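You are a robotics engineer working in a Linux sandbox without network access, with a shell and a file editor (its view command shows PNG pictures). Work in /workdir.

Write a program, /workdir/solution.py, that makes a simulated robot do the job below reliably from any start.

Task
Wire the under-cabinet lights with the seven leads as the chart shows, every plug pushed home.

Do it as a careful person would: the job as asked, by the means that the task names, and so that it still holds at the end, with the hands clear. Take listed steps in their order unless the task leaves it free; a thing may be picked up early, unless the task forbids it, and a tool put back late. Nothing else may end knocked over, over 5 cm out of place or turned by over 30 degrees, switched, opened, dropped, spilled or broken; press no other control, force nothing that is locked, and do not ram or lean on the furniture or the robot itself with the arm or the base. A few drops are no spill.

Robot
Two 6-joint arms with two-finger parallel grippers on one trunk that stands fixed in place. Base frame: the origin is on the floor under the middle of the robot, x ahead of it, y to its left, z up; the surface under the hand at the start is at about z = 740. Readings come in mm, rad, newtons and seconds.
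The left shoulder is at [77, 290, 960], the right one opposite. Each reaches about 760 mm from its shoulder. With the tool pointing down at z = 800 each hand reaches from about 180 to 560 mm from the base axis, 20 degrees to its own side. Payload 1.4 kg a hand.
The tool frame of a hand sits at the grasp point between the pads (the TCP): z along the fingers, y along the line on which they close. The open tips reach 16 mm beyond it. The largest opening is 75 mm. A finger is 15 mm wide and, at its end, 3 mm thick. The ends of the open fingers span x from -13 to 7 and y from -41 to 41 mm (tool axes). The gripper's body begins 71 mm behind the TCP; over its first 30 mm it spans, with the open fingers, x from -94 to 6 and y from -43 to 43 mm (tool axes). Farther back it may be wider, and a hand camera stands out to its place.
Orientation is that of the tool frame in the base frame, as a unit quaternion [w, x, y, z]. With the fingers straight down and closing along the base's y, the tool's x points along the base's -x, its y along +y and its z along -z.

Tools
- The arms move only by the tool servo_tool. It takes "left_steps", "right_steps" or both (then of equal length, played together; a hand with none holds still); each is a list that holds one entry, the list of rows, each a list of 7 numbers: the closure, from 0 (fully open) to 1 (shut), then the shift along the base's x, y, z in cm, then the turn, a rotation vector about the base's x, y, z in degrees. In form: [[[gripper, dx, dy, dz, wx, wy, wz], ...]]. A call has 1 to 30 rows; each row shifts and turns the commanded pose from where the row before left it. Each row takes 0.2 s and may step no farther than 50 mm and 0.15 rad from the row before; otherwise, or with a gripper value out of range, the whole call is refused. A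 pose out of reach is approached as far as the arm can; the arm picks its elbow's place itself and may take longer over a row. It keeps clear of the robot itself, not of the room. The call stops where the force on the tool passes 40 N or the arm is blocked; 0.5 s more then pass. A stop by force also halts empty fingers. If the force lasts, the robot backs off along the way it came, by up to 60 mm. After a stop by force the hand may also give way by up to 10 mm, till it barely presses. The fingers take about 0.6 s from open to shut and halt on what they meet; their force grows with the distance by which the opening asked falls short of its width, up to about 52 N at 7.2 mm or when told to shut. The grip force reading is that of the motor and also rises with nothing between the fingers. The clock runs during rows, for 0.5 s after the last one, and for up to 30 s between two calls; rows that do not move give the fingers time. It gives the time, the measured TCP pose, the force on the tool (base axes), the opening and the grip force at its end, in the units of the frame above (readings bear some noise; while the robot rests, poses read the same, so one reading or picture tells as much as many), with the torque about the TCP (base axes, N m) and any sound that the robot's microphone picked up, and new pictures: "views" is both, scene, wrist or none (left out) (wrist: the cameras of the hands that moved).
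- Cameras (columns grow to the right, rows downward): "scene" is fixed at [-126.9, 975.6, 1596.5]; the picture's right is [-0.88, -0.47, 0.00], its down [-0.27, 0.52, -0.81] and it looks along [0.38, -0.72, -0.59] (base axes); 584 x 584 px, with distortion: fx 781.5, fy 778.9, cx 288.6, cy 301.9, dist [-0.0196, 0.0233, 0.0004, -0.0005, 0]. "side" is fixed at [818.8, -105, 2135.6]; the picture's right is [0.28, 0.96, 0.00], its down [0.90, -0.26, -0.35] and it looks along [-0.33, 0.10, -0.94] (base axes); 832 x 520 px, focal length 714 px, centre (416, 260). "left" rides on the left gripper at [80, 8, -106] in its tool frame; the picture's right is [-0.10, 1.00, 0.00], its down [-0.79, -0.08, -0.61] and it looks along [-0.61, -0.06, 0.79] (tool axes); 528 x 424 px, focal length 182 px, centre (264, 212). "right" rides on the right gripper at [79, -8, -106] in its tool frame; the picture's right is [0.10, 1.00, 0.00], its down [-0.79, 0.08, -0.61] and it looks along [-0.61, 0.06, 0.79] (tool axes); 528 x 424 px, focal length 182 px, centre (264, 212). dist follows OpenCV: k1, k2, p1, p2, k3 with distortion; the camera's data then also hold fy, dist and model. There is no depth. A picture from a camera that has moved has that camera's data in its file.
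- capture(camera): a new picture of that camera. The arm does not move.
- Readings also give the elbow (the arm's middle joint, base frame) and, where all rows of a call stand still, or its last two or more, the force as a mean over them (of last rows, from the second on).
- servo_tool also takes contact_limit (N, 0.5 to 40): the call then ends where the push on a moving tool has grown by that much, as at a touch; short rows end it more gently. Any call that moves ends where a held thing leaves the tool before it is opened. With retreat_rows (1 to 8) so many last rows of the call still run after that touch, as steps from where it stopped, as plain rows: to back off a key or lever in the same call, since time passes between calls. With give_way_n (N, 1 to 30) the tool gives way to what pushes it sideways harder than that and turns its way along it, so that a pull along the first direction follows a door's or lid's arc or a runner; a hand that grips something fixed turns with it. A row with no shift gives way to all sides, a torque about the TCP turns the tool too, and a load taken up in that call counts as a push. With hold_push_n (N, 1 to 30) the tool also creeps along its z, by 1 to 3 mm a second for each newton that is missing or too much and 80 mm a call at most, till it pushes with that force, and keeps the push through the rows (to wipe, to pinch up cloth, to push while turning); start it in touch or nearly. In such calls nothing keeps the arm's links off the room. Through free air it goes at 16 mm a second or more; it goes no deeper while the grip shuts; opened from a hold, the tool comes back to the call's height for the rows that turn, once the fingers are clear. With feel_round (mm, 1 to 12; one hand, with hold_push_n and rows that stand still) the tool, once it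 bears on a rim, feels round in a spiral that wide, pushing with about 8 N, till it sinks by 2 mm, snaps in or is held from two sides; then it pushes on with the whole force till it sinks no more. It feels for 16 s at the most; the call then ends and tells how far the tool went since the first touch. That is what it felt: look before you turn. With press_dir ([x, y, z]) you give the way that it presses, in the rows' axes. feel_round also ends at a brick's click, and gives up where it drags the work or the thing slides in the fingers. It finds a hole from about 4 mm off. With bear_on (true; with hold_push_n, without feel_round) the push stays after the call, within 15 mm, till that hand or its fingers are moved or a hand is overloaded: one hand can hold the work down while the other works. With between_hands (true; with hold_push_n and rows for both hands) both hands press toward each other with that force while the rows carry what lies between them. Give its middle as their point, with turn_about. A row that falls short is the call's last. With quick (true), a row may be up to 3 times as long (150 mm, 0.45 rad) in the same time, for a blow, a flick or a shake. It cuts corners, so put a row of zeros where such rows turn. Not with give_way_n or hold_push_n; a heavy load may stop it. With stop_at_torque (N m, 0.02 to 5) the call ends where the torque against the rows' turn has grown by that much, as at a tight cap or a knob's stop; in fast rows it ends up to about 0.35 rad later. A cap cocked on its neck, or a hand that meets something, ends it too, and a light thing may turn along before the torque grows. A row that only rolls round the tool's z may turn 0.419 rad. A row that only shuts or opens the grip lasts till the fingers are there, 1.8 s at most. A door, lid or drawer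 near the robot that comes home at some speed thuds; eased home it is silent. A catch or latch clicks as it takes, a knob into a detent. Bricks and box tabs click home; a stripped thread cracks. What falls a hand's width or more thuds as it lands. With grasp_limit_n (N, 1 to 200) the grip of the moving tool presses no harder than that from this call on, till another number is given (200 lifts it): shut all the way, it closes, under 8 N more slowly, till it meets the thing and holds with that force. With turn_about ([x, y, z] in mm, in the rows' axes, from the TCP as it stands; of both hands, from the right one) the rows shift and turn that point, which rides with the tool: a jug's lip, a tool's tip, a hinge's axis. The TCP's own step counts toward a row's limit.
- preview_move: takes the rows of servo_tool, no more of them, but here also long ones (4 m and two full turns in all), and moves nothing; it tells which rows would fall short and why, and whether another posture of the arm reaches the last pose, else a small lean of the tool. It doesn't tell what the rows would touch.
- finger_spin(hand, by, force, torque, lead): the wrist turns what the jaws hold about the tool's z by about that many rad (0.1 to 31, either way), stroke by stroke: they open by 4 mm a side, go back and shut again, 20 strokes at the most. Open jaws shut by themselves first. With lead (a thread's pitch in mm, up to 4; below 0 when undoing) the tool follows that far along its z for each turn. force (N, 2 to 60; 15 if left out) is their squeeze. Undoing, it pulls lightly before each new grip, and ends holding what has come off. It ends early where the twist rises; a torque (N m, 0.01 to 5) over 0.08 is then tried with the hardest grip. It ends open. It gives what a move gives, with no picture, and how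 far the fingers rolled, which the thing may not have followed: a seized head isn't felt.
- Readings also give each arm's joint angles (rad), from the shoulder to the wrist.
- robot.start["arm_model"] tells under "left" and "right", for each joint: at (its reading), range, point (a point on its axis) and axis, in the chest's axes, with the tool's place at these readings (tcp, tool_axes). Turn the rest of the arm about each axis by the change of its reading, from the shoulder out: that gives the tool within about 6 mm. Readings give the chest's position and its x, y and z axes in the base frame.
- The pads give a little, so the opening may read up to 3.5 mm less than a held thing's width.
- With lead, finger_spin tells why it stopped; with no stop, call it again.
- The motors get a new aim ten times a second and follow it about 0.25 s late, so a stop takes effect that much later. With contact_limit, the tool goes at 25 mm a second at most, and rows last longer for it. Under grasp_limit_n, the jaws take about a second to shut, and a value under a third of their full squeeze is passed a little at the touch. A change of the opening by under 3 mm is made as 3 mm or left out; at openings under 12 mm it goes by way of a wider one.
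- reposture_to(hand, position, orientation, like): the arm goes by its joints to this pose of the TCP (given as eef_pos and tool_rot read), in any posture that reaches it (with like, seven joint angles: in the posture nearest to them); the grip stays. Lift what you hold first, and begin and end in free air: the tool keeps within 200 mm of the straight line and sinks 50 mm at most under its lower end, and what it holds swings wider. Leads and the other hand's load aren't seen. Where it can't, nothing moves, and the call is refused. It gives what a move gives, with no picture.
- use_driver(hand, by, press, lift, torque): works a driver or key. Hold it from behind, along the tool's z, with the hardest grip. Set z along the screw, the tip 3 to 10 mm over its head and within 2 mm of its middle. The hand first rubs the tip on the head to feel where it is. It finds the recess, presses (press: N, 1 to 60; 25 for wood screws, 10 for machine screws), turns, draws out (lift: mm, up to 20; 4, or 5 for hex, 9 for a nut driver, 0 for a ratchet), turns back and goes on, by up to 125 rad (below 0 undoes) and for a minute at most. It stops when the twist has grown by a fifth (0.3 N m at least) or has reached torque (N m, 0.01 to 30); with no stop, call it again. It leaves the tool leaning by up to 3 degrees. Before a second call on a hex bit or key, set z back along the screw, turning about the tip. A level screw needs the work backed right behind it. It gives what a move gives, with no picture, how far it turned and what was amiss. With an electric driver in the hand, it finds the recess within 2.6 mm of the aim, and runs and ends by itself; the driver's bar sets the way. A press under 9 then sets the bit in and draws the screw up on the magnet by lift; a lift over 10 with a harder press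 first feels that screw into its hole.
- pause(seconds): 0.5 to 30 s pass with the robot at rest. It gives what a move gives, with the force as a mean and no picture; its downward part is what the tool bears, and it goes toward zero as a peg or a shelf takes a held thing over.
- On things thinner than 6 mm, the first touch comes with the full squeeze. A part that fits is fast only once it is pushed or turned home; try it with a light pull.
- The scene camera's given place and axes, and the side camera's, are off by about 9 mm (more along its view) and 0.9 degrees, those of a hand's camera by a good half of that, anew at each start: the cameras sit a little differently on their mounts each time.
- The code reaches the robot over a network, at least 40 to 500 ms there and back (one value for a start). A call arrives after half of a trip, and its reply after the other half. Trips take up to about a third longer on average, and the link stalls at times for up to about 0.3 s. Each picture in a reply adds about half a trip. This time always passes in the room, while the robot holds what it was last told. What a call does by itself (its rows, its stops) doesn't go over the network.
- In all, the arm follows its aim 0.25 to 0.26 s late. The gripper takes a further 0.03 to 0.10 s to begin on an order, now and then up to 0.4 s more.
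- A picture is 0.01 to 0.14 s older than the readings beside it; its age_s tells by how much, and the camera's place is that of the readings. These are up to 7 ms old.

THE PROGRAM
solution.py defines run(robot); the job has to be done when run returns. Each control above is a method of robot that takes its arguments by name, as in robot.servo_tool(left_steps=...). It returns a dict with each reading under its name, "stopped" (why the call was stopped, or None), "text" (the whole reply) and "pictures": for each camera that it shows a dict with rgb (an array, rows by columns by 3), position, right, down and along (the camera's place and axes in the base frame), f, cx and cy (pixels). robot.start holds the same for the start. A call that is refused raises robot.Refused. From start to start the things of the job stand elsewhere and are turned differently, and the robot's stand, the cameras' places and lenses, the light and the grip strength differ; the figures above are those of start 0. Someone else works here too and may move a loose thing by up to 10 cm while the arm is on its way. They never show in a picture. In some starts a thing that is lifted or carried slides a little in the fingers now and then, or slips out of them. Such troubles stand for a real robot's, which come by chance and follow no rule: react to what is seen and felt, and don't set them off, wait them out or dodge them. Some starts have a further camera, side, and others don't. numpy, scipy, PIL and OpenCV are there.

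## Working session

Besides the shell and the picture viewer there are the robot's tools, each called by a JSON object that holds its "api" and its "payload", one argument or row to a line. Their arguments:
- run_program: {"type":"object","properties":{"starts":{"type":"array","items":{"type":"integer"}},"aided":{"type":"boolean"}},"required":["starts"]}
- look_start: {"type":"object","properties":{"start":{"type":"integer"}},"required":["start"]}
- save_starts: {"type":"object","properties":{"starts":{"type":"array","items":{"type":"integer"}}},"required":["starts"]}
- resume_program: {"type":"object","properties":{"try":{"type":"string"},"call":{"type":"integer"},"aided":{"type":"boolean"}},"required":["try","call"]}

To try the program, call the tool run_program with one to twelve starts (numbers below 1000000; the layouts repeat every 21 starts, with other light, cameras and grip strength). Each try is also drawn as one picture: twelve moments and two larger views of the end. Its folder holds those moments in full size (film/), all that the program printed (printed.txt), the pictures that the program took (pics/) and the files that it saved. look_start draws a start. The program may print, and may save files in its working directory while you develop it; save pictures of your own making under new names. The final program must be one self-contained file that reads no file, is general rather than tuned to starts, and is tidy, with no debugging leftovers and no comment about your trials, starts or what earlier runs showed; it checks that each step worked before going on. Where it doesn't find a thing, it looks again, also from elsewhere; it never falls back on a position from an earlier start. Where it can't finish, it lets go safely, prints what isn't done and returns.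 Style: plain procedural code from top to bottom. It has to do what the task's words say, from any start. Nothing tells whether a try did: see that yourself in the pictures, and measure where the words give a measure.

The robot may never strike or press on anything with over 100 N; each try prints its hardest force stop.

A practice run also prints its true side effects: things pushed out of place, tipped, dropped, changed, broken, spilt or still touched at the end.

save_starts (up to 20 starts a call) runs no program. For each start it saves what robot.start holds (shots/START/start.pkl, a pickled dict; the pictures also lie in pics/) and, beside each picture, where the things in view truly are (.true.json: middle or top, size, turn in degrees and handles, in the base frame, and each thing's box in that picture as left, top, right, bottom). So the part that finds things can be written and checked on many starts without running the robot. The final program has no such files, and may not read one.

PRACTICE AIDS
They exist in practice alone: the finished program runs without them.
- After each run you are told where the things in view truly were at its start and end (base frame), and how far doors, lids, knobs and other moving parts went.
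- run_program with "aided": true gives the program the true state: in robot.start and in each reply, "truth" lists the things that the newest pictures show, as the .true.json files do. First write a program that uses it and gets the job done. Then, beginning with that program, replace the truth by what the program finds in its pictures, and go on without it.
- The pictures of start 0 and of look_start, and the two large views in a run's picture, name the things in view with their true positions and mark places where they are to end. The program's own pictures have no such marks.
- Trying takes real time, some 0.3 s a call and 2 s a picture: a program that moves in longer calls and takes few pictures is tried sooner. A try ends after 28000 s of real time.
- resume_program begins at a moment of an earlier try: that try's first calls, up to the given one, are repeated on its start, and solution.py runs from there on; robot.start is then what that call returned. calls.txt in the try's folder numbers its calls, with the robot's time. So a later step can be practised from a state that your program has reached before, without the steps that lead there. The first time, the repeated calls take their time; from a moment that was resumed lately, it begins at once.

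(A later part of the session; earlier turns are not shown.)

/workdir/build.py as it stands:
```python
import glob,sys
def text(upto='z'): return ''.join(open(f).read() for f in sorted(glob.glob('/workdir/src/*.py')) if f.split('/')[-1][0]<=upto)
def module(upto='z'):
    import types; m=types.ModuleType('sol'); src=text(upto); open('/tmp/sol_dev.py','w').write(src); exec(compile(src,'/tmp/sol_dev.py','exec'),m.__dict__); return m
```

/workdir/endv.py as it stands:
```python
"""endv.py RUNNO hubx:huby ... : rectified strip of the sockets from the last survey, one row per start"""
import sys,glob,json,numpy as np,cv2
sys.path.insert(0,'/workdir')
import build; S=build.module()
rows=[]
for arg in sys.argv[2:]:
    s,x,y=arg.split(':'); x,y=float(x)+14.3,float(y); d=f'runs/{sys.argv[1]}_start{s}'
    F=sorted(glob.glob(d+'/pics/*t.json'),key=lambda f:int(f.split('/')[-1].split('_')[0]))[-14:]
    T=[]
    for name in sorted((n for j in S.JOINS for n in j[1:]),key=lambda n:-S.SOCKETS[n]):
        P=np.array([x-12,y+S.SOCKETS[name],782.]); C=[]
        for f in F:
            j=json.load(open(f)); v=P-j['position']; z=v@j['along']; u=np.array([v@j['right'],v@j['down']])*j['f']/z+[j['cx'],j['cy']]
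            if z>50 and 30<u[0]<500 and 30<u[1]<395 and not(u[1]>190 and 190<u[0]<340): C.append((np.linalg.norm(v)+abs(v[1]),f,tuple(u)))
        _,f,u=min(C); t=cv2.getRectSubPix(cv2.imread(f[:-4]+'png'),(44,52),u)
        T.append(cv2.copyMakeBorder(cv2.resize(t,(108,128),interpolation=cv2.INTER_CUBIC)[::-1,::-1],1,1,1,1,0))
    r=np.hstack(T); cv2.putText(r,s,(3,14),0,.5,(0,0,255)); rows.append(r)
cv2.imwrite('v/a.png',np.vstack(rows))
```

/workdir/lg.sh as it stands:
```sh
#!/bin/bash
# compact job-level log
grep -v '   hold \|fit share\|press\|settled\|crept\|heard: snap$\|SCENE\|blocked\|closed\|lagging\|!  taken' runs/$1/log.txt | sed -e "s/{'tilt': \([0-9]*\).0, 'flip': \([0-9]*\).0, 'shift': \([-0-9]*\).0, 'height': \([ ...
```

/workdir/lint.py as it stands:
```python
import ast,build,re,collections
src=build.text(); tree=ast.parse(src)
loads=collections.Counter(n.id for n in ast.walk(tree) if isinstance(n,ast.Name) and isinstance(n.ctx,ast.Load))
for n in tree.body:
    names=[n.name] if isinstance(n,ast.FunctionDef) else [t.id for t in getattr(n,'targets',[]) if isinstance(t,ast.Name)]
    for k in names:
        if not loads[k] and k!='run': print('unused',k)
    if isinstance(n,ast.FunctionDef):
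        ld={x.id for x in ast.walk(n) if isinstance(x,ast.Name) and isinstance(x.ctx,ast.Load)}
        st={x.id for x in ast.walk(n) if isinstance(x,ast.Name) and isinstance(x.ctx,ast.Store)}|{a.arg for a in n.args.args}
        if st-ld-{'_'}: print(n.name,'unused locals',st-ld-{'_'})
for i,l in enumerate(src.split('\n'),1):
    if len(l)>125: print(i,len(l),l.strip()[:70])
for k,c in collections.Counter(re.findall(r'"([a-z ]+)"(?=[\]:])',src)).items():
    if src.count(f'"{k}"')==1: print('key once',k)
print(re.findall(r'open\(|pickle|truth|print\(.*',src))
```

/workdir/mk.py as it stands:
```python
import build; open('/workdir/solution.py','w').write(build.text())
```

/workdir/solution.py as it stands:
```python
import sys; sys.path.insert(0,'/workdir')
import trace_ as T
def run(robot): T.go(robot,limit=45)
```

{"api": "run_program", "payload": {
  "starts": [108,109,113,114,115,116,118,120,121,122]
}}

```text
start 108: the program ran to its end; ended at 1414 s after 594 calls; force stops 0; side effects: none; picture: runs/050_start108/film.png
truly, at the start (base frame, mm): white lead middle [337.0, 388.0, 743.0]; white plug middle [441.0, 395.0, 747.0], turned -103.0 degrees; white plug middle [428.0, 337.0, 747.0], turned -103.0 degrees; white lead middle [381.0, 212.0, 744.0]; white plug middle [463.0, 274.0, 747.0], turned -75.0 degrees; white plug middle [494.0, 207.0, 747.0], turned -79.0 degrees; blue lead middle [384.0, 156.0, 744.0]; blue plug middle [494.0, 146.0, 747.0], turned -113.0 degrees; blue plug middle [472.0, 89.0, 747.0], turned -109.0 degrees; white lead middle [411.0, -26.0, 743.0]; white plug middle [511.0, 4.0, 747.0], turned -90.0 degrees; white plug middle [511.0, -56.0, 747.0], turned -90.0 degrees; white lead middle [380.0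, -140.0, 744.0]; white plug middle [478.0, -100.0, 747.0], turned -84.0 degrees; white plug middle [484.0, -160.0, 747.0], turned -86.0 degrees; black lead middle [358.0, -211.0, 744.0]
truly, at the end (base frame, mm): white lead middle [465.0, 223.0, 761.0]; white plug middle [547.0, 333.0, 782.0], turned -90.0 degrees; white plug middle [547.0, 115.0, 782.0], turned -91.0 degrees; white lead middle [451.0, 360.0, 760.0]; white plug middle [547.0, 430.0, 782.0], turned -90.0 degrees; white plug middle [547.0, 293.0, 782.0], turned -90.0 degrees; blue lead middle [448.0, -21.0, 771.0]; blue plug middle [549.0, 35.0, 782.0], turned -81.0 degrees; blue plug middle [549.0, -92.0, 782.0], turned -166.0 degrees; white lead middle [473.0, -109.0, 765.0]; white plug middle [547.0, -5.0, 782.0], turned -89.0 degrees; white plug middle [547.0, -176.0, 782.0], turned -90.0 degrees; white lead middle [451.0, -251.0, 774.0]; white plug middle [547.0, -216.0, 782.0], turned -142.0 degrees; white plug middle [547.0, -273.0, 782.0], turned 90.0 degrees; black lead middle [448.0, 144.0, 760.0]
taken 14 scenes 19 real 1869

start 109: the program ran to its end; ended at 1297 s after 522 calls; force stops 0; side effects: none; picture: runs/050_start109/film.png
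truly, at the start (base frame, mm): white lead middle [258.0, 333.0, 743.0]; white plug middle [361.0, 352.0, 747.0], turned -96.0 degrees; white plug middle [354.0, 292.0, 747.0], turned -96.0 degrees; white lead middle [355.0, 242.0, 743.0]; white plug middle [463.0, 235.0, 747.0], turned -114.0 degrees; white plug middle [439.0, 180.0, 747.0], turned -113.0 degrees; blue lead middle [279.0, 31.0, 743.0]; blue plug middle [374.0, 86.0, 747.0], turned -76.0 degrees; blue plug middle [388.0, 28.0, 747.0], turned -76.0 degrees; white lead middle [341.0, -77.0, 743.0]; white plug middle [437.0, -42.0, 747.0], turned -83.0 degrees; white plug middle [444.0, -102.0, 747.0], turned -83.0 degrees; white lead middle [251.0, -173.0, 743.0]; white plug middle [342.0, -122.0, 747.0], turned -77.0 degrees; white plug middle [357.0, -179.0, 747.0], turned -81.0 degrees; black lead middle [315.0, -179.0, 746.0]
truly, at the end (base frame, mm): white lead middle [418.0, 315.0, 764.0]; white plug middle [497.0, 243.0, 782.0], turned -91.0 degrees; white plug middle [497.0, 380.0, 782.0], turned -90.0 degrees; white lead middle [413.0, 172.0, 760.0]; white plug middle [497.0, 283.0, 782.0], turned -90.0 degrees; white plug middle [497.0, 65.0, 782.0], turned -90.0 degrees; blue lead middle [398.0, -80.0, 761.0]; blue plug middle [499.0, -15.0, 782.0], turned -90.0 degrees; blue plug middle [499.0, -142.0, 782.0], turned -90.0 degrees; white lead middle [406.0, -138.0, 761.0]; white plug middle [497.0, -55.0, 782.0], turned -90.0 degrees; white plug middle [497.0, -226.0, 782.0], turned -90.0 degrees; white lead middle [398.0, -297.0, 761.0]; white plug middle [497.0, -266.0, 782.0], turned -90.0 degrees; white plug middle [497.0, -323.0, 782.0], turned -90.0 degrees; black lead middle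 [411.0, 96.0, 763.0]
taken 14 scenes 18 real 1592

start 113: the program ran to its end; ended at 1613 s after 574 calls; force stops 0; side effects: none; picture: runs/050_start113/film.png
truly, at the start (base frame, mm): white lead middle [348.0, 241.0, 743.0]; white plug middle [451.0, 249.0, 747.0], turned -102.0 degrees; white plug middle [439.0, 190.0, 747.0], turned -102.0 degrees; white lead middle [285.0, -24.0, 743.0]; white plug middle [367.0, 43.0, 747.0], turned -67.0 degrees; white plug middle [390.0, -12.0, 747.0], turned -67.0 degrees; blue lead middle [368.0, 12.0, 745.0]; blue plug middle [473.0, -12.0, 747.0], turned -116.0 degrees; blue plug middle [446.0, -66.0, 747.0], turned -116.0 degrees; white lead middle [370.0, -125.0, 743.0]; white plug middle [474.0, -120.0, 747.0], turned -104.0 degrees; white plug middle [459.0, -178.0, 747.0], turned -104.0 degrees; white lead middle [321.0, -249.0, 743.0]; white plug middle [426.0, -232.0, 747.0], turned -98.0 degrees; white plug middle [417.0, -292.0, 747.0], turned -98.0 degrees; black lead middle [390.0, -437.0, 743.0]
truly, at the end (base frame, mm): white lead middle [453.0, 210.0, 760.0]; white plug middle [547.0, 280.0, 782.0], turned -90.0 degrees; white plug middle [547.0, 143.0, 782.0], turned -90.0 degrees; white lead middle [462.0, 73.0, 762.0]; white plug middle [547.0, 183.0, 782.0], turned -90.0 degrees; white plug middle [547.0, -35.0, 782.0], turned -91.0 degrees; blue lead middle [448.0, -177.0, 762.0]; blue plug middle [549.0, -115.0, 782.0], turned -90.0 degrees; blue plug middle [549.0, -242.0, 782.0], turned -90.0 degrees; white lead middle [457.0, -237.0, 762.0]; white plug middle [547.0, -155.0, 782.0], turned -90.0 degrees; white plug middle [547.0, -326.0, 782.0], turned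 -90.0 degrees; white lead middle [448.0, -396.0, 761.0]; white plug middle [547.0, -366.0, 782.0], turned -90.0 degrees; white plug middle [547.0, -423.0, 782.0], turned -90.0 degrees; black lead middle [460.0, -2.0, 766.0]
taken 14 scenes 20 real 1848

start 114: the program ran to its end; ended at 1171 s after 464 calls; force stops 0; side effects: none; picture: runs/050_start114/film.png
truly, at the start (base frame, mm): white lead middle [357.0, 259.0, 743.0]; white plug middle [449.0, 308.0, 747.0], turned -79.0 degrees; white plug middle [460.0, 249.0, 747.0], turned -79.0 degrees; white lead middle [408.0, 102.0, 743.0]; white plug middle [495.0, 163.0, 747.0], turned -72.0 degrees; white plug middle [514.0, 106.0, 747.0], turned -71.0 degrees; blue lead middle [334.0, 32.0, 745.0]; blue plug middle [446.0, 30.0, 747.0], turned -106.0 degrees; blue plug middle [425.0, -28.0, 747.0], turned -108.0 degrees; white lead middle [399.0, -40.0, 743.0]; white plug middle [501.0, -15.0, 747.0], turned -93.0 degrees; white plug middle [497.0, -75.0, 747.0], turned -94.0 degrees; white lead middle [383.0, -302.0, 743.0]; white plug middle [458.0, -228.0, 747.0], turned -62.0 degrees; white plug middle [486.0, -281.0, 747.0], turned -62.0 degrees; black lead middle [296.0, -392.0, 744.0]
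truly, at the end (base frame, mm): white lead middle [453.0, 260.0, 761.0]; white plug middle [547.0, 330.0, 782.0], turned -90.0 degrees; white plug middle [547.0, 193.0, 782.0], turned -90.0 degrees; white lead middle [462.0, 124.0, 761.0]; white plug middle [547.0, 233.0, 782.0], turned -90.0 degrees; white plug middle [547.0, 15.0, 782.0], turned -91.0 degrees; blue lead middle [454.0, -123.0, 774.0]; blue plug middle [549.0, -192.0, 782.0], turned -90.0 degrees; blue plug middle [549.0, -65.0, 782.0], turned 9.0 degrees; white lead middle [457.0, -191.0, 760.0]; white plug middle [547.0, -105.0, 782.0], turned -89.0 degrees; white plug middle [547.0, -276.0, 782.0], turned -91.0 degrees; white lead middle [448.0, -345.0, 762.0]; white plug middle [547.0, -316.0, 782.0], turned -90.0 degrees; white plug middle [547.0, -373.0, 782.0], turned -90.0 degrees; black lead middle [464.0, 44.0, 764.0]
taken 14 scenes 17 real 1497

start 115: the program ran to its end; ended at 1208 s after 522 calls; force stops 0; side effects: none; picture: runs/050_start115/film.png
truly, at the start (base frame, mm): white lead middle [315.0, 401.0, 743.0]; white plug middle [418.0, 384.0, 747.0], turned -116.0 degrees; white plug middle [391.0, 330.0, 747.0], turned -116.0 degrees; white lead middle [263.0, 252.0, 743.0]; white plug middle [366.0, 277.0, 747.0], turned -93.0 degrees; white plug middle [362.0, 217.0, 747.0], turned -93.0 degrees; blue lead middle [302.0, 176.0, 743.0]; blue plug middle [417.0, 168.0, 747.0], turned -124.0 degrees; blue plug middle [383.0, 118.0, 747.0], turned -124.0 degrees; white lead middle [279.0, -5.0, 743.0]; white plug middle [383.0, -1.0, 747.0], turned -105.0 degrees; white plug middle [368.0, -59.0, 747.0], turned -105.0 degrees; white lead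 middle [349.0, -83.0, 743.0]; white plug middle [457.0, -65.0, 747.0], turned -128.0 degrees; white plug middle [420.0, -112.0, 747.0], turned -128.0 degrees; black lead middle [259.0, -290.0, 743.0]
truly, at the end (base frame, mm): white lead middle [434.0, 237.0, 767.0]; white plug middle [497.0, 333.0, 782.0], turned -90.0 degrees; white plug middle [497.0, 116.0, 782.0], turned -92.0 degrees; white lead middle [401.0, 361.0, 760.0]; white plug middle [497.0, 430.0, 782.0], turned -90.0 degrees; white plug middle [497.0, 293.0, 782.0], turned -90.0 degrees; blue lead middle [399.0, -41.0, 761.0]; blue plug middle [499.0, 35.0, 782.0], turned -90.0 degrees; blue plug middle [499.0, -92.0, 782.0], turned -90.0 degrees; white lead middle [406.0, -88.0, 761.0]; white plug middle [496.0, -5.0, 781.0], turned -90.0 degrees; white plug middle [497.0, -176.0, 782.0], turned -90.0 degrees; white lead middle [419.0, -291.0, 767.0]; white plug middle [497.0, -216.0, 782.0], turned -91.0 degrees; white plug middle [497.0, -273.0, 782.0], turned -90.0 degrees; black lead middle [398.0, 140.0, 760.0]
taken 14 scenes 17 real 1620

start 116: the program ran to its end; ended at 1244 s after 512 calls; force stops 0; side effects: none; picture: runs/050_start116/film.png
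truly, at the start (base frame, mm): white lead middle [303.0, 254.0, 743.0]; white plug middle [379.0, 325.0, 747.0], turned -64.0 degrees; white plug middle [406.0, 271.0, 747.0], turned -63.0 degrees; white lead middle [242.0, 177.0, 744.0]; white plug middle [345.0, 203.0, 747.0], turned -92.0 degrees; white plug middle [343.0, 146.0, 747.0], turned -92.0 degrees; blue lead middle [343.0, 123.0, 743.0]; blue plug middle [448.0, 157.0, 747.0], turned -88.0 degrees; blue plug middle [450.0, 97.0, 747.0], turned -88.0 degrees; white lead middle [266.0, -60.0, 743.0]; white plug middle [349.0, 3.0, 747.0], turned -68.0 degrees; white plug middle [370.0, -51.0, 747.0], turned -71.0 degrees; white lead middle [262.0, -106.0, 745.0]; white plug middle [369.0, -112.0, 747.0], turned -108.0 degrees; white plug middle [347.0, -168.0, 747.0], turned -110.0 degrees; black lead middle [356.0, -289.0, 743.0]
truly, at the end (base frame, mm): white lead middle [403.0, 313.0, 761.0]; white plug middle [497.0, 380.0, 782.0], turned -89.0 degrees; white plug middle [497.0, 243.0, 782.0], turned -90.0 degrees; white lead middle [413.0, 176.0, 761.0]; white plug middle [497.0, 283.0, 782.0], turned -90.0 degrees; white plug middle [497.0, 65.0, 782.0], turned -90.0 degrees; blue lead middle [398.0, -80.0, 760.0]; blue plug middle [499.0, -15.0, 782.0], turned -90.0 degrees; blue plug middle [499.0, -142.0, 782.0], turned -90.0 degrees; white lead middle [406.0, -141.0, 761.0]; white plug middle [497.0, -55.0, 782.0], turned -90.0 degrees; white plug middle [497.0, -226.0, 782.0], turned -90.0 degrees; white lead middle [398.0, -297.0, 761.0]; white plug middle [497.0, -266.0, 782.0], turned -90.0 degrees; white plug middle [497.0, -323.0, 782.0], turned -90.0 degrees; black lead middle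 [398.0, 88.0, 760.0]
taken 14 scenes 17 real 1565

start 118: the program ran to its end; ended at 1217 s after 446 calls; force stops 0; side effects: none; picture: runs/050_start118/film.png
truly, at the start (base frame, mm): white lead middle [297.0, 243.0, 743.0]; white plug middle [391.0, 289.0, 747.0], turned -80.0 degrees; white plug middle [400.0, 230.0, 747.0], turned -80.0 degrees; white lead middle [238.0, 79.0, 743.0]; white plug middle [336.0, 119.0, 747.0], turned -85.0 degrees; white plug middle [342.0, 59.0, 747.0], turned -85.0 degrees; blue lead middle [343.0, -19.0, 743.0]; blue plug middle [452.0, -7.0, 747.0], turned -100.0 degrees; blue plug middle [442.0, -67.0, 747.0], turned -100.0 degrees; white lead middle [347.0, -148.0, 743.0]; white plug middle [449.0, -123.0, 747.0], turned -93.0 degrees; white plug middle [446.0, -183.0, 747.0], turned -93.0 degrees; white lead middle [284.0, -259.0, 743.0]; white plug middle [377.0, -208.0, 747.0], turned -78.0 degrees; white plug middle [389.0, -267.0, 747.0], turned -78.0 degrees; black lead middle [366.0, -364.0, 743.0]
truly, at the end (base frame, mm): white lead middle [415.0, 72.0, 761.0]; white plug middle [497.0, 183.0, 782.0], turned -89.0 degrees; white plug middle [497.0, -35.0, 782.0], turned -90.0 degrees; white lead middle [401.0, 209.0, 761.0]; white plug middle [497.0, 280.0, 782.0], turned -89.0 degrees; white plug middle [497.0, 143.0, 782.0], turned -90.0 degrees; blue lead middle [398.0, -180.0, 761.0]; blue plug middle [499.0, -115.0, 782.0], turned -90.0 degrees; blue plug middle [499.0, -242.0, 782.0], turned -90.0 degrees; white lead middle [407.0, -238.0, 761.0]; white plug middle [497.0, -155.0, 782.0], turned -90.0 degrees; white plug middle [497.0, -326.0, 782.0], turned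 -90.0 degrees; white lead middle [398.0, -399.0, 761.0]; white plug middle [497.0, -366.0, 782.0], turned -90.0 degrees; white plug middle [497.0, -423.0, 782.0], turned -90.0 degrees; black lead middle [398.0, -7.0, 761.0]
taken 14 scenes 17 real 1476

start 120: the program ran to its end; ended at 2338 s after 831 calls; force stops 0; side effects: none; picture: runs/050_start120/film.png
truly, at the start (base frame, mm): white lead middle [307.0, 315.0, 743.0]; white plug middle [404.0, 352.0, 747.0], turned -86.0 degrees; white plug middle [408.0, 292.0, 747.0], turned -86.0 degrees; white lead middle [393.0, 129.0, 744.0]; white plug middle [454.0, 216.0, 747.0], turned -52.0 degrees; white plug middle [491.0, 169.0, 747.0], turned -52.0 degrees; blue lead middle [350.0, 102.0, 743.0]; blue plug middle [459.0, 93.0, 747.0], turned -109.0 degrees; blue plug middle [440.0, 36.0, 747.0], turned -109.0 degrees; white lead middle [375.0, -115.0, 743.0]; white plug middle [450.0, -43.0, 747.0], turned -63.0 degrees; white plug middle [477.0, -96.0, 747.0], turned -63.0 degrees; white lead middle [393.0, -184.0, 744.0]; white plug middle [490.0, -141.0, 747.0], turned -81.0 degrees; white plug middle [499.0, -201.0, 747.0], turned -81.0 degrees; black lead middle [294.0, -263.0, 743.0]
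truly, at the end (base frame, mm): white lead middle [453.0, 314.0, 761.0]; white plug middle [547.0, 380.0, 782.0], turned -90.0 degrees; white plug middle [547.0, 243.0, 782.0], turned -90.0 degrees; white lead middle [517.0, 169.0, 774.0]; white plug middle [547.0, 283.0, 782.0], turned -147.0 degrees; white plug middle [546.0, 65.0, 782.0], turned 117.0 degrees; blue lead middle [464.0, -81.0, 765.0]; blue plug middle [549.0, -15.0, 782.0], turned 90.0 degrees; blue plug middle [549.0, -142.0, 782.0], turned 90.0 degrees; white lead middle [457.0, -148.0, 762.0]; white plug middle [546.0, -56.0, 782.0], turned -88.0 degrees; white plug middle [547.0, -226.0, 782.0], turned -90.0 degrees; white lead middle [448.0, -293.0, 762.0]; white plug middle [547.0, -266.0, 782.0], turned -90.0 degrees; white plug middle [547.0, -323.0, 782.0], turned -90.0 degrees; black lead middle [448.0, 89.0, 761.0]
taken 14 scenes 32 real 2791

start 121: the program ran to its end; ended at 1143 s after 495 calls; force stops 0; side effects: none; picture: runs/050_start121/film.png
truly, at the start (base frame, mm): white lead middle [391.0, 361.0, 743.0]; white plug middle [453.0, 445.0, 747.0], turned -53.0 degrees; white plug middle [489.0, 397.0, 747.0], turned -53.0 degrees; white lead middle [376.0, 183.0, 743.0]; white plug middle [452.0, 254.0, 747.0], turned -58.0 degrees; white plug middle [483.0, 203.0, 747.0], turned -58.0 degrees; blue lead middle [332.0, 73.0, 743.0]; blue plug middle [409.0, 152.0, 747.0], turned -60.0 degrees; blue plug middle [438.0, 100.0, 747.0], turned -60.0 degrees; white lead middle [418.0, -12.0, 743.0]; white plug middle [520.0, 10.0, 747.0], turned -94.0 degrees; white plug middle [515.0, -50.0, 747.0], turned -95.0 degrees; white lead middle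 [281.0, -29.0, 743.0]; white plug middle [382.0, 4.0, 747.0], turned -88.0 degrees; white plug middle [384.0, -56.0, 747.0], turned -89.0 degrees; black lead middle [410.0, -231.0, 743.0]
truly, at the end (base frame, mm): white lead middle [453.0, 360.0, 760.0]; white plug middle [547.0, 430.0, 782.0], turned -90.0 degrees; white plug middle [547.0, 293.0, 782.0], turned -90.0 degrees; white lead middle [462.0, 226.0, 763.0]; white plug middle [547.0, 333.0, 782.0], turned -89.0 degrees; white plug middle [547.0, 115.0, 782.0], turned -91.0 degrees; blue lead middle [448.0, -32.0, 761.0]; blue plug middle [549.0, 35.0, 782.0], turned -90.0 degrees; blue plug middle [549.0, -92.0, 782.0], turned -90.0 degrees; white lead middle [456.0, -91.0, 761.0]; white plug middle [547.0, -5.0, 782.0], turned -90.0 degrees; white plug middle [547.0, -176.0, 782.0], turned -90.0 degrees; white lead middle [448.0, -250.0, 762.0]; white plug middle [547.0, -216.0, 782.0], turned -90.0 degrees; white plug middle [547.0, -273.0, 782.0], turned -90.0 degrees; black lead middle [448.0, 139.0, 760.0]
taken 14 scenes 19 real 1416

start 122: the program ran to its end; ended at 1788 s after 651 calls; force stops 0; side effects: none; picture: runs/050_start122/film.png
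truly, at the start (base frame, mm): white lead middle [324.0, 329.0, 743.0]; white plug middle [419.0, 373.0, 747.0], turned -81.0 degrees; white plug middle [428.0, 314.0, 747.0], turned -81.0 degrees; white lead middle [361.0, 177.0, 745.0]; white plug middle [438.0, 258.0, 747.0], turned -58.0 degrees; white plug middle [455.0, 204.0, 747.0], turned -54.0 degrees; blue lead middle [380.0, 127.0, 744.0]; blue plug middle [491.0, 139.0, 747.0], turned -99.0 degrees; blue plug middle [478.0, 79.0, 747.0], turned -100.0 degrees; white lead middle [366.0, 63.0, 744.0]; white plug middle [466.0, 35.0, 747.0], turned -121.0 degrees; white plug middle [435.0, -16.0, 747.0], turned -124.0 degrees; white lead middle [342.0, -152.0, 743.0]; white plug middle [437.0, -104.0, 747.0], turned -80.0 degrees; white plug middle [447.0, -163.0, 747.0], turned -80.0 degrees; black lead middle [311.0, -290.0, 743.0]
truly, at the end (base frame, mm): white lead middle [453.0, 363.0, 761.0]; white plug middle [547.0, 430.0, 782.0], turned -90.0 degrees; white plug middle [547.0, 293.0, 782.0], turned -90.0 degrees; white lead middle [462.0, 223.0, 762.0]; white plug middle [547.0, 333.0, 782.0], turned -89.0 degrees; white plug middle [547.0, 115.0, 782.0], turned -91.0 degrees; blue lead middle [448.0, -30.0, 760.0]; blue plug middle [549.0, 35.0, 782.0], turned -90.0 degrees; blue plug middle [549.0, -92.0, 782.0], turned -90.0 degrees; white lead middle [458.0, -83.0, 760.0]; white plug middle [547.0, -5.0, 782.0], turned -89.0 degrees; white plug middle [547.0, -176.0, 782.0], turned -91.0 degrees; white lead middle [448.0, -247.0, 761.0]; white plug middle [547.0, -216.0, 782.0], turned -90.0 degrees; white plug middle [547.0, -273.0, 782.0], turned -90.0 degrees; black lead middle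 [467.0, 156.0, 762.0]
taken 14 scenes 26 real 2091
```

```bash
cd /workdir && python lint.py | tail -20; python mk.py; cmp solution.py sol_050.py && echo same; wc solution.py; ls
```

```text
key once axis
key once point
key once at
key once tcp
key once range
key once chest position
key once down
key once along
key once position
key once rgb
key once views
['print("Not done: the batten with the lights wasn\'t found; no lead is plugged in.")', 'print(f"Not done: the {colour} lead from {first} to {second}.")']
same
 1818 12122 93574 solution.py
__pycache__
bfit.pkl
bfit.py
bfit2.pkl
bias.py
build.py
depth.pkl
depth2.pkl
dev.py
ed.py
endv.py
exp.py
exp2.py
exp3.py
fn.sh
kfit.py
kfit2.py
kin.py
leads.pkl
lg.sh
lib0.py
lint.py
mem.log
mk.py
mont.py
pfit.py
pics
ps.py
pu.py
runs
sc.py
sfm.py
shots
sm.py
sol_034.py
sol_044.py
sol_045.py
sol_047.py
sol_050.py
solution.py
src
src_023
src_029
src_030
src_039
src_044
src_045
start0
stub.py
t1.py
t10.py
t11.py
t12.py
t13.py
t14.py
t15.py
t16.py
t17.py
t18.py
t19.py
t2.py
t20.py
t21.py
t22.py
t23.py
t24.py
t25.py
t26.py
t27.py
t28.py
t29.py
t3.py
t30.py
t31.py
t32.py
t33.py
t34.py
t35.py
t36.py
t37.py
t38.py
t39.py
t4.py
t40.py
t41.py
t5.py
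t6.py
t7.py
t8.py
t9.py
trace_.py
v
v98.pkl
zoom.py
```

```bash
cd /workdir && ./lg.sh 050_start120 | cut -c1-200 | head -120
```

```text
; resynced [[-0.1, 0.6, 2.0, -0.0, -0.0, -0.1], [0.6, 0.2, 1.7, -0.1, -0.0, -0.0]] 
12 white (-168,-420,7 -9d) -> 4 OUT ; r ; OK ; resynced [[-0.5, -0.6, -1.8, -0.0, -0.1, -0.1], [-0.4, -1.2, 0.3, 0.0, -0.2, -0.1]] 
40 white (-164,-484,7 -72d) -> 5 IN ; r ; OK 
68 white (-68,165,7 39d) -> ASIDE ; l t35 f0 s-2 h3.0 g27 r4.0 ; LIFT ok ; lay [-100.0, 450.0 0d] 
87 black (-162,-301,7 -2d) -> hub DC lift ; r t40 f0 s-5 h3.0 g27 r4.0 ; land [-140.0, 95.0 45d] ; LIFT ok ; OK 
118 black (-150,119,6 59d) -> driver DC ; l ; OK 
145 white (-60,-206,7 9d) -> 4 IN ; r ; OK 
172 white (-67,-151,6 42d) -> 3 OUT ; r ; OK 
200 white (-82,-101,7 27d) -> 3 IN ; r ; OK 
227 white (-107,-50,7 56d) -> hub B ; r ; OK 
254 blue (-150,292,9 -91d) -> hub SWITCH lift ; l ; land [-165.0, -65.0 -45d] ; LIFT ok HIGH ; OK 
285 blue (-88,-60,6 -79d) -> touch switch ; r t0 f180 s2 h6.5 g21 r-1.9 ; lay [-110.0, -147.0 -50d] 
302 blue (-110,-142,6 -87d) -> touch switch ; r t20 f0 s-2 h3.0 g27 r4.0 ; lay [-85.0, -147.0 25d] 
320 blue (-77,-134,6 -29d) -> touch switch ; r ; OK 
347 white (-116,307,8 -129d) -> hub A lift ; l t0 f180 s-2 h3.0 g21 r-1.1 ; lay [-110.0, 80.0 50d] 
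363 white (-116,249,6 100d) -> 2 IN lift ; l t30 f0 s-5 h3.0 g27 r4.0 ; land [-115.0, 203.0 -45d] ; LIFT ok HIGH ; OK 
394 white (-162,218,7 161d) -> hub A ; l t0 f180 s-2 h3.0 g27 r4.0 ; lay [-110.0, 80.0 50d] 
411 white (-106,76,9 -1d) -> hub A ; l gap 27.0 FAILED 
425 white (-109,78,8 7d) -> hub A ; l ; MISSED ; pulled out True ; MISSED ; pulled out True ; MISSED ; pulled out True ; plug_in hub A FAILED ; lay [-85.0, 80.0 -50d] ; SHORT driver DC 11.25 
477 white (-77,89,9 -29d) -> hub A ; l gap 26.6 FAILED 
492 white (-77,91,10 -24d) -> hub A ; l gap 18.7 ; MISSED ; pulled out True ; MISSED ; pulled out True ; MISSED ; pulled out True ; plug_in hub A FAILED ; lay [-110.0, 80.0 50d] 
538 white (-119,75,10 22d) -> hub A ; l ; MISSED ; pulled out True ; MISSED ; pulled out True ; MISSED ; pulled out True ; plug_in hub A FAILED ; lay [-85.0, 80.0 -50d] 
584 white (-83,89,13 158d UP) -> hub A ; l t0 f180 s-2 h3.0 g27 r4.0 gap 18.4 ; lay [-110.0, 80.0 50d] 
601 white (-116,83,9 -83d) -> hub A ; l ; REGRIP 50 [-24.4, 59.5, 38.3] ypr [179.6, -50.3, 180.0] 13.0 ; OK 
640 white (-161,331,7 -9d) -> 1 IN ; l t35 f0 s-7 h3.0 g21 r0.9 ; REGRIP 50 [-24.0, 375.9, 38.3] ypr [-179.8, -50.2, -179.9] 13.0 ; OK ; SHORT driver DC 11.75 ; SHORT hub A 2.5 ; SHORT driver DC 10.75
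686 TAKE BACK hub A left [-16.8, 60.0, 41.0] ypr [0.0, -0.0, 0.0] ; ! heard: pop ; pulled out True ; took back True ; OK ; SHORT driver DC 11.5 
720 TAKE BACK driver DC left [-25.8, 152.1, 41.0] ypr [0.0, -0.0, 0.0] t35 f0 s-3 h6.5 g27 r3.7 ; ! heard: pop ; pulled out True ; took back True ; BAD HOLD ; plug_in driver DC FAILED ; lay [-110.0, 1
740 white (-115,287,6 -48d) -> 2 OUT ; l ; REGRIP 50 [-24.4, 237.8, 39.0] ypr [179.7, -50.1, 179.7] 13.0 ; OK 
778 black (-57,115,6 16d) -> driver DC ; l t20 f0 s6 h3.0 g27 r-0.2 ; lay [-135.0, 155.3 0d] 
793 black (-121,139,6 46d) -> driver DC ; l ; REGRIP 50 [-23.2, 152.2, 38.6] ypr [-179.8, -50.1, -179.6] 13.0 ; OK 
```

```bash
cd /workdir && python endv.py 050 108:547:55 109:497:5 113:547:-95 114:547:-45 115:497:55 116:497:5 118:497:-95 120:547:5 121:547:55 122:547:55; ./lg.sh 050_start122 | cut -c1-220 | head -60
```

```text
; resynced [[0.2, 0.4, -0.3, 0.1, -0.2, -0.0], [-0.9, -0.7, -0.5, -0.0, -0.1, 0.2]] 
12 white (-232,-440,7 -32d) -> 5 IN ; r ; OK ; resynced [[-1.3, -0.3, -0.2, -0.2, 0.2, -0.3], [-0.7, 0.3, 0.8, -0.0, -0.2, -0.3]] 
40 white (-142,-356,6 53d) -> 4 OUT ; r t35 f0 s-7 h3.0 g21 r2.0 ; OK 
67 white (-140,319,7 9d) -> 1 IN ; l ; OK 
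95 white (-121,261,7 -53d) -> 2 OUT ; l ; OK 
122 black (-163,-278,7 22d) -> ASIDE ; r t35 f0 s-2 h3.0 g27 r4.0 ; LIFT ok ; lay [-100.0, -500.0 0d] 
143 white (-112,-218,6 10d) -> 4 IN lift ; r ; land [-115.0, -252.8 45d] ; LIFT ok ; OK 
174 white (-120,-237,7 43d) -> 3 OUT ; r ; OK 
201 white (-94,-20,7 -31d) -> hub B ; r ; MISSED ; pulled out True ; OK 
240 white (-91,-133,7 -37d) -> 3 IN ; r ; REGRIP 50 [-23.3, -230.3, 38.8] ypr [-179.9, -50.1, -179.8] 13.1 ; OK 
280 blue (-50,3,7 44d) -> touch switch lift ; r ; land [-165.0, -72.0 45d] ; LIFT ok HIGH ; OK 
311 blue (-159,-55,6 60d) -> hub SWITCH ; l ; OK 
342 white (-103,149,7 38d) -> hub A ; l ; MISSED ; pulled out True ; OK 
380 white (-119,201,7 50d) -> 2 IN ; l ; OK 
408 black (-103,-498,6 -2d) -> driver DC lift ; r t35 f0 s-2 h3.0 g27 r4.0 ; land [-165.0, -3.3 -45d] ; LIFT ok ; lay [-110.0, 41.7 0d] 
428 black (-110,44,8 -3d) -> hub DC ; l ; OK ; noway black (-59,47,6 56d) -> driver DC ; noway black (-59,47,7 56d) -> driver DC 
477 draw_out (-59,47,7 56d) True 
484 black (-86,-3,6 -56d) -> driver DC ; l t35 f0 s-5 h3.0 g21 r2.0 ; MISSED ; pulled out True ; REGRIP 50 [-23.4, 151.8, 37.4] ypr [179.9, -50.1, -180.0] 13.1 ; REGRIP 35 [-23.1, 152.0, 37.4] ypr [-179.9, -35.0, -179.8]
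547 black (-80,145,8 59d) -> driver DC ; l gap 33.1 FAILED 
559 black (-80,145,9 60d) -> driver DC ; l gap 33.1 FAILED ; noway black (-79,146,8 59d) -> driver DC 
578 black (-79,145,7 59d) -> driver DC ; l gap 33.1 FAILED ; noway black (-80,145,9 60d) -> driver DC ; noway black (-79,145,8 59d) -> driver DC 
605 draw_out (-79,145,8 59d) True 
612 black (-117,166,9 66d) -> driver DC ; l ; REGRIP 50 [-24.3, 151.8, 37.6] ypr [179.9, -50.1, 179.9] 13.1 ; OK 
```

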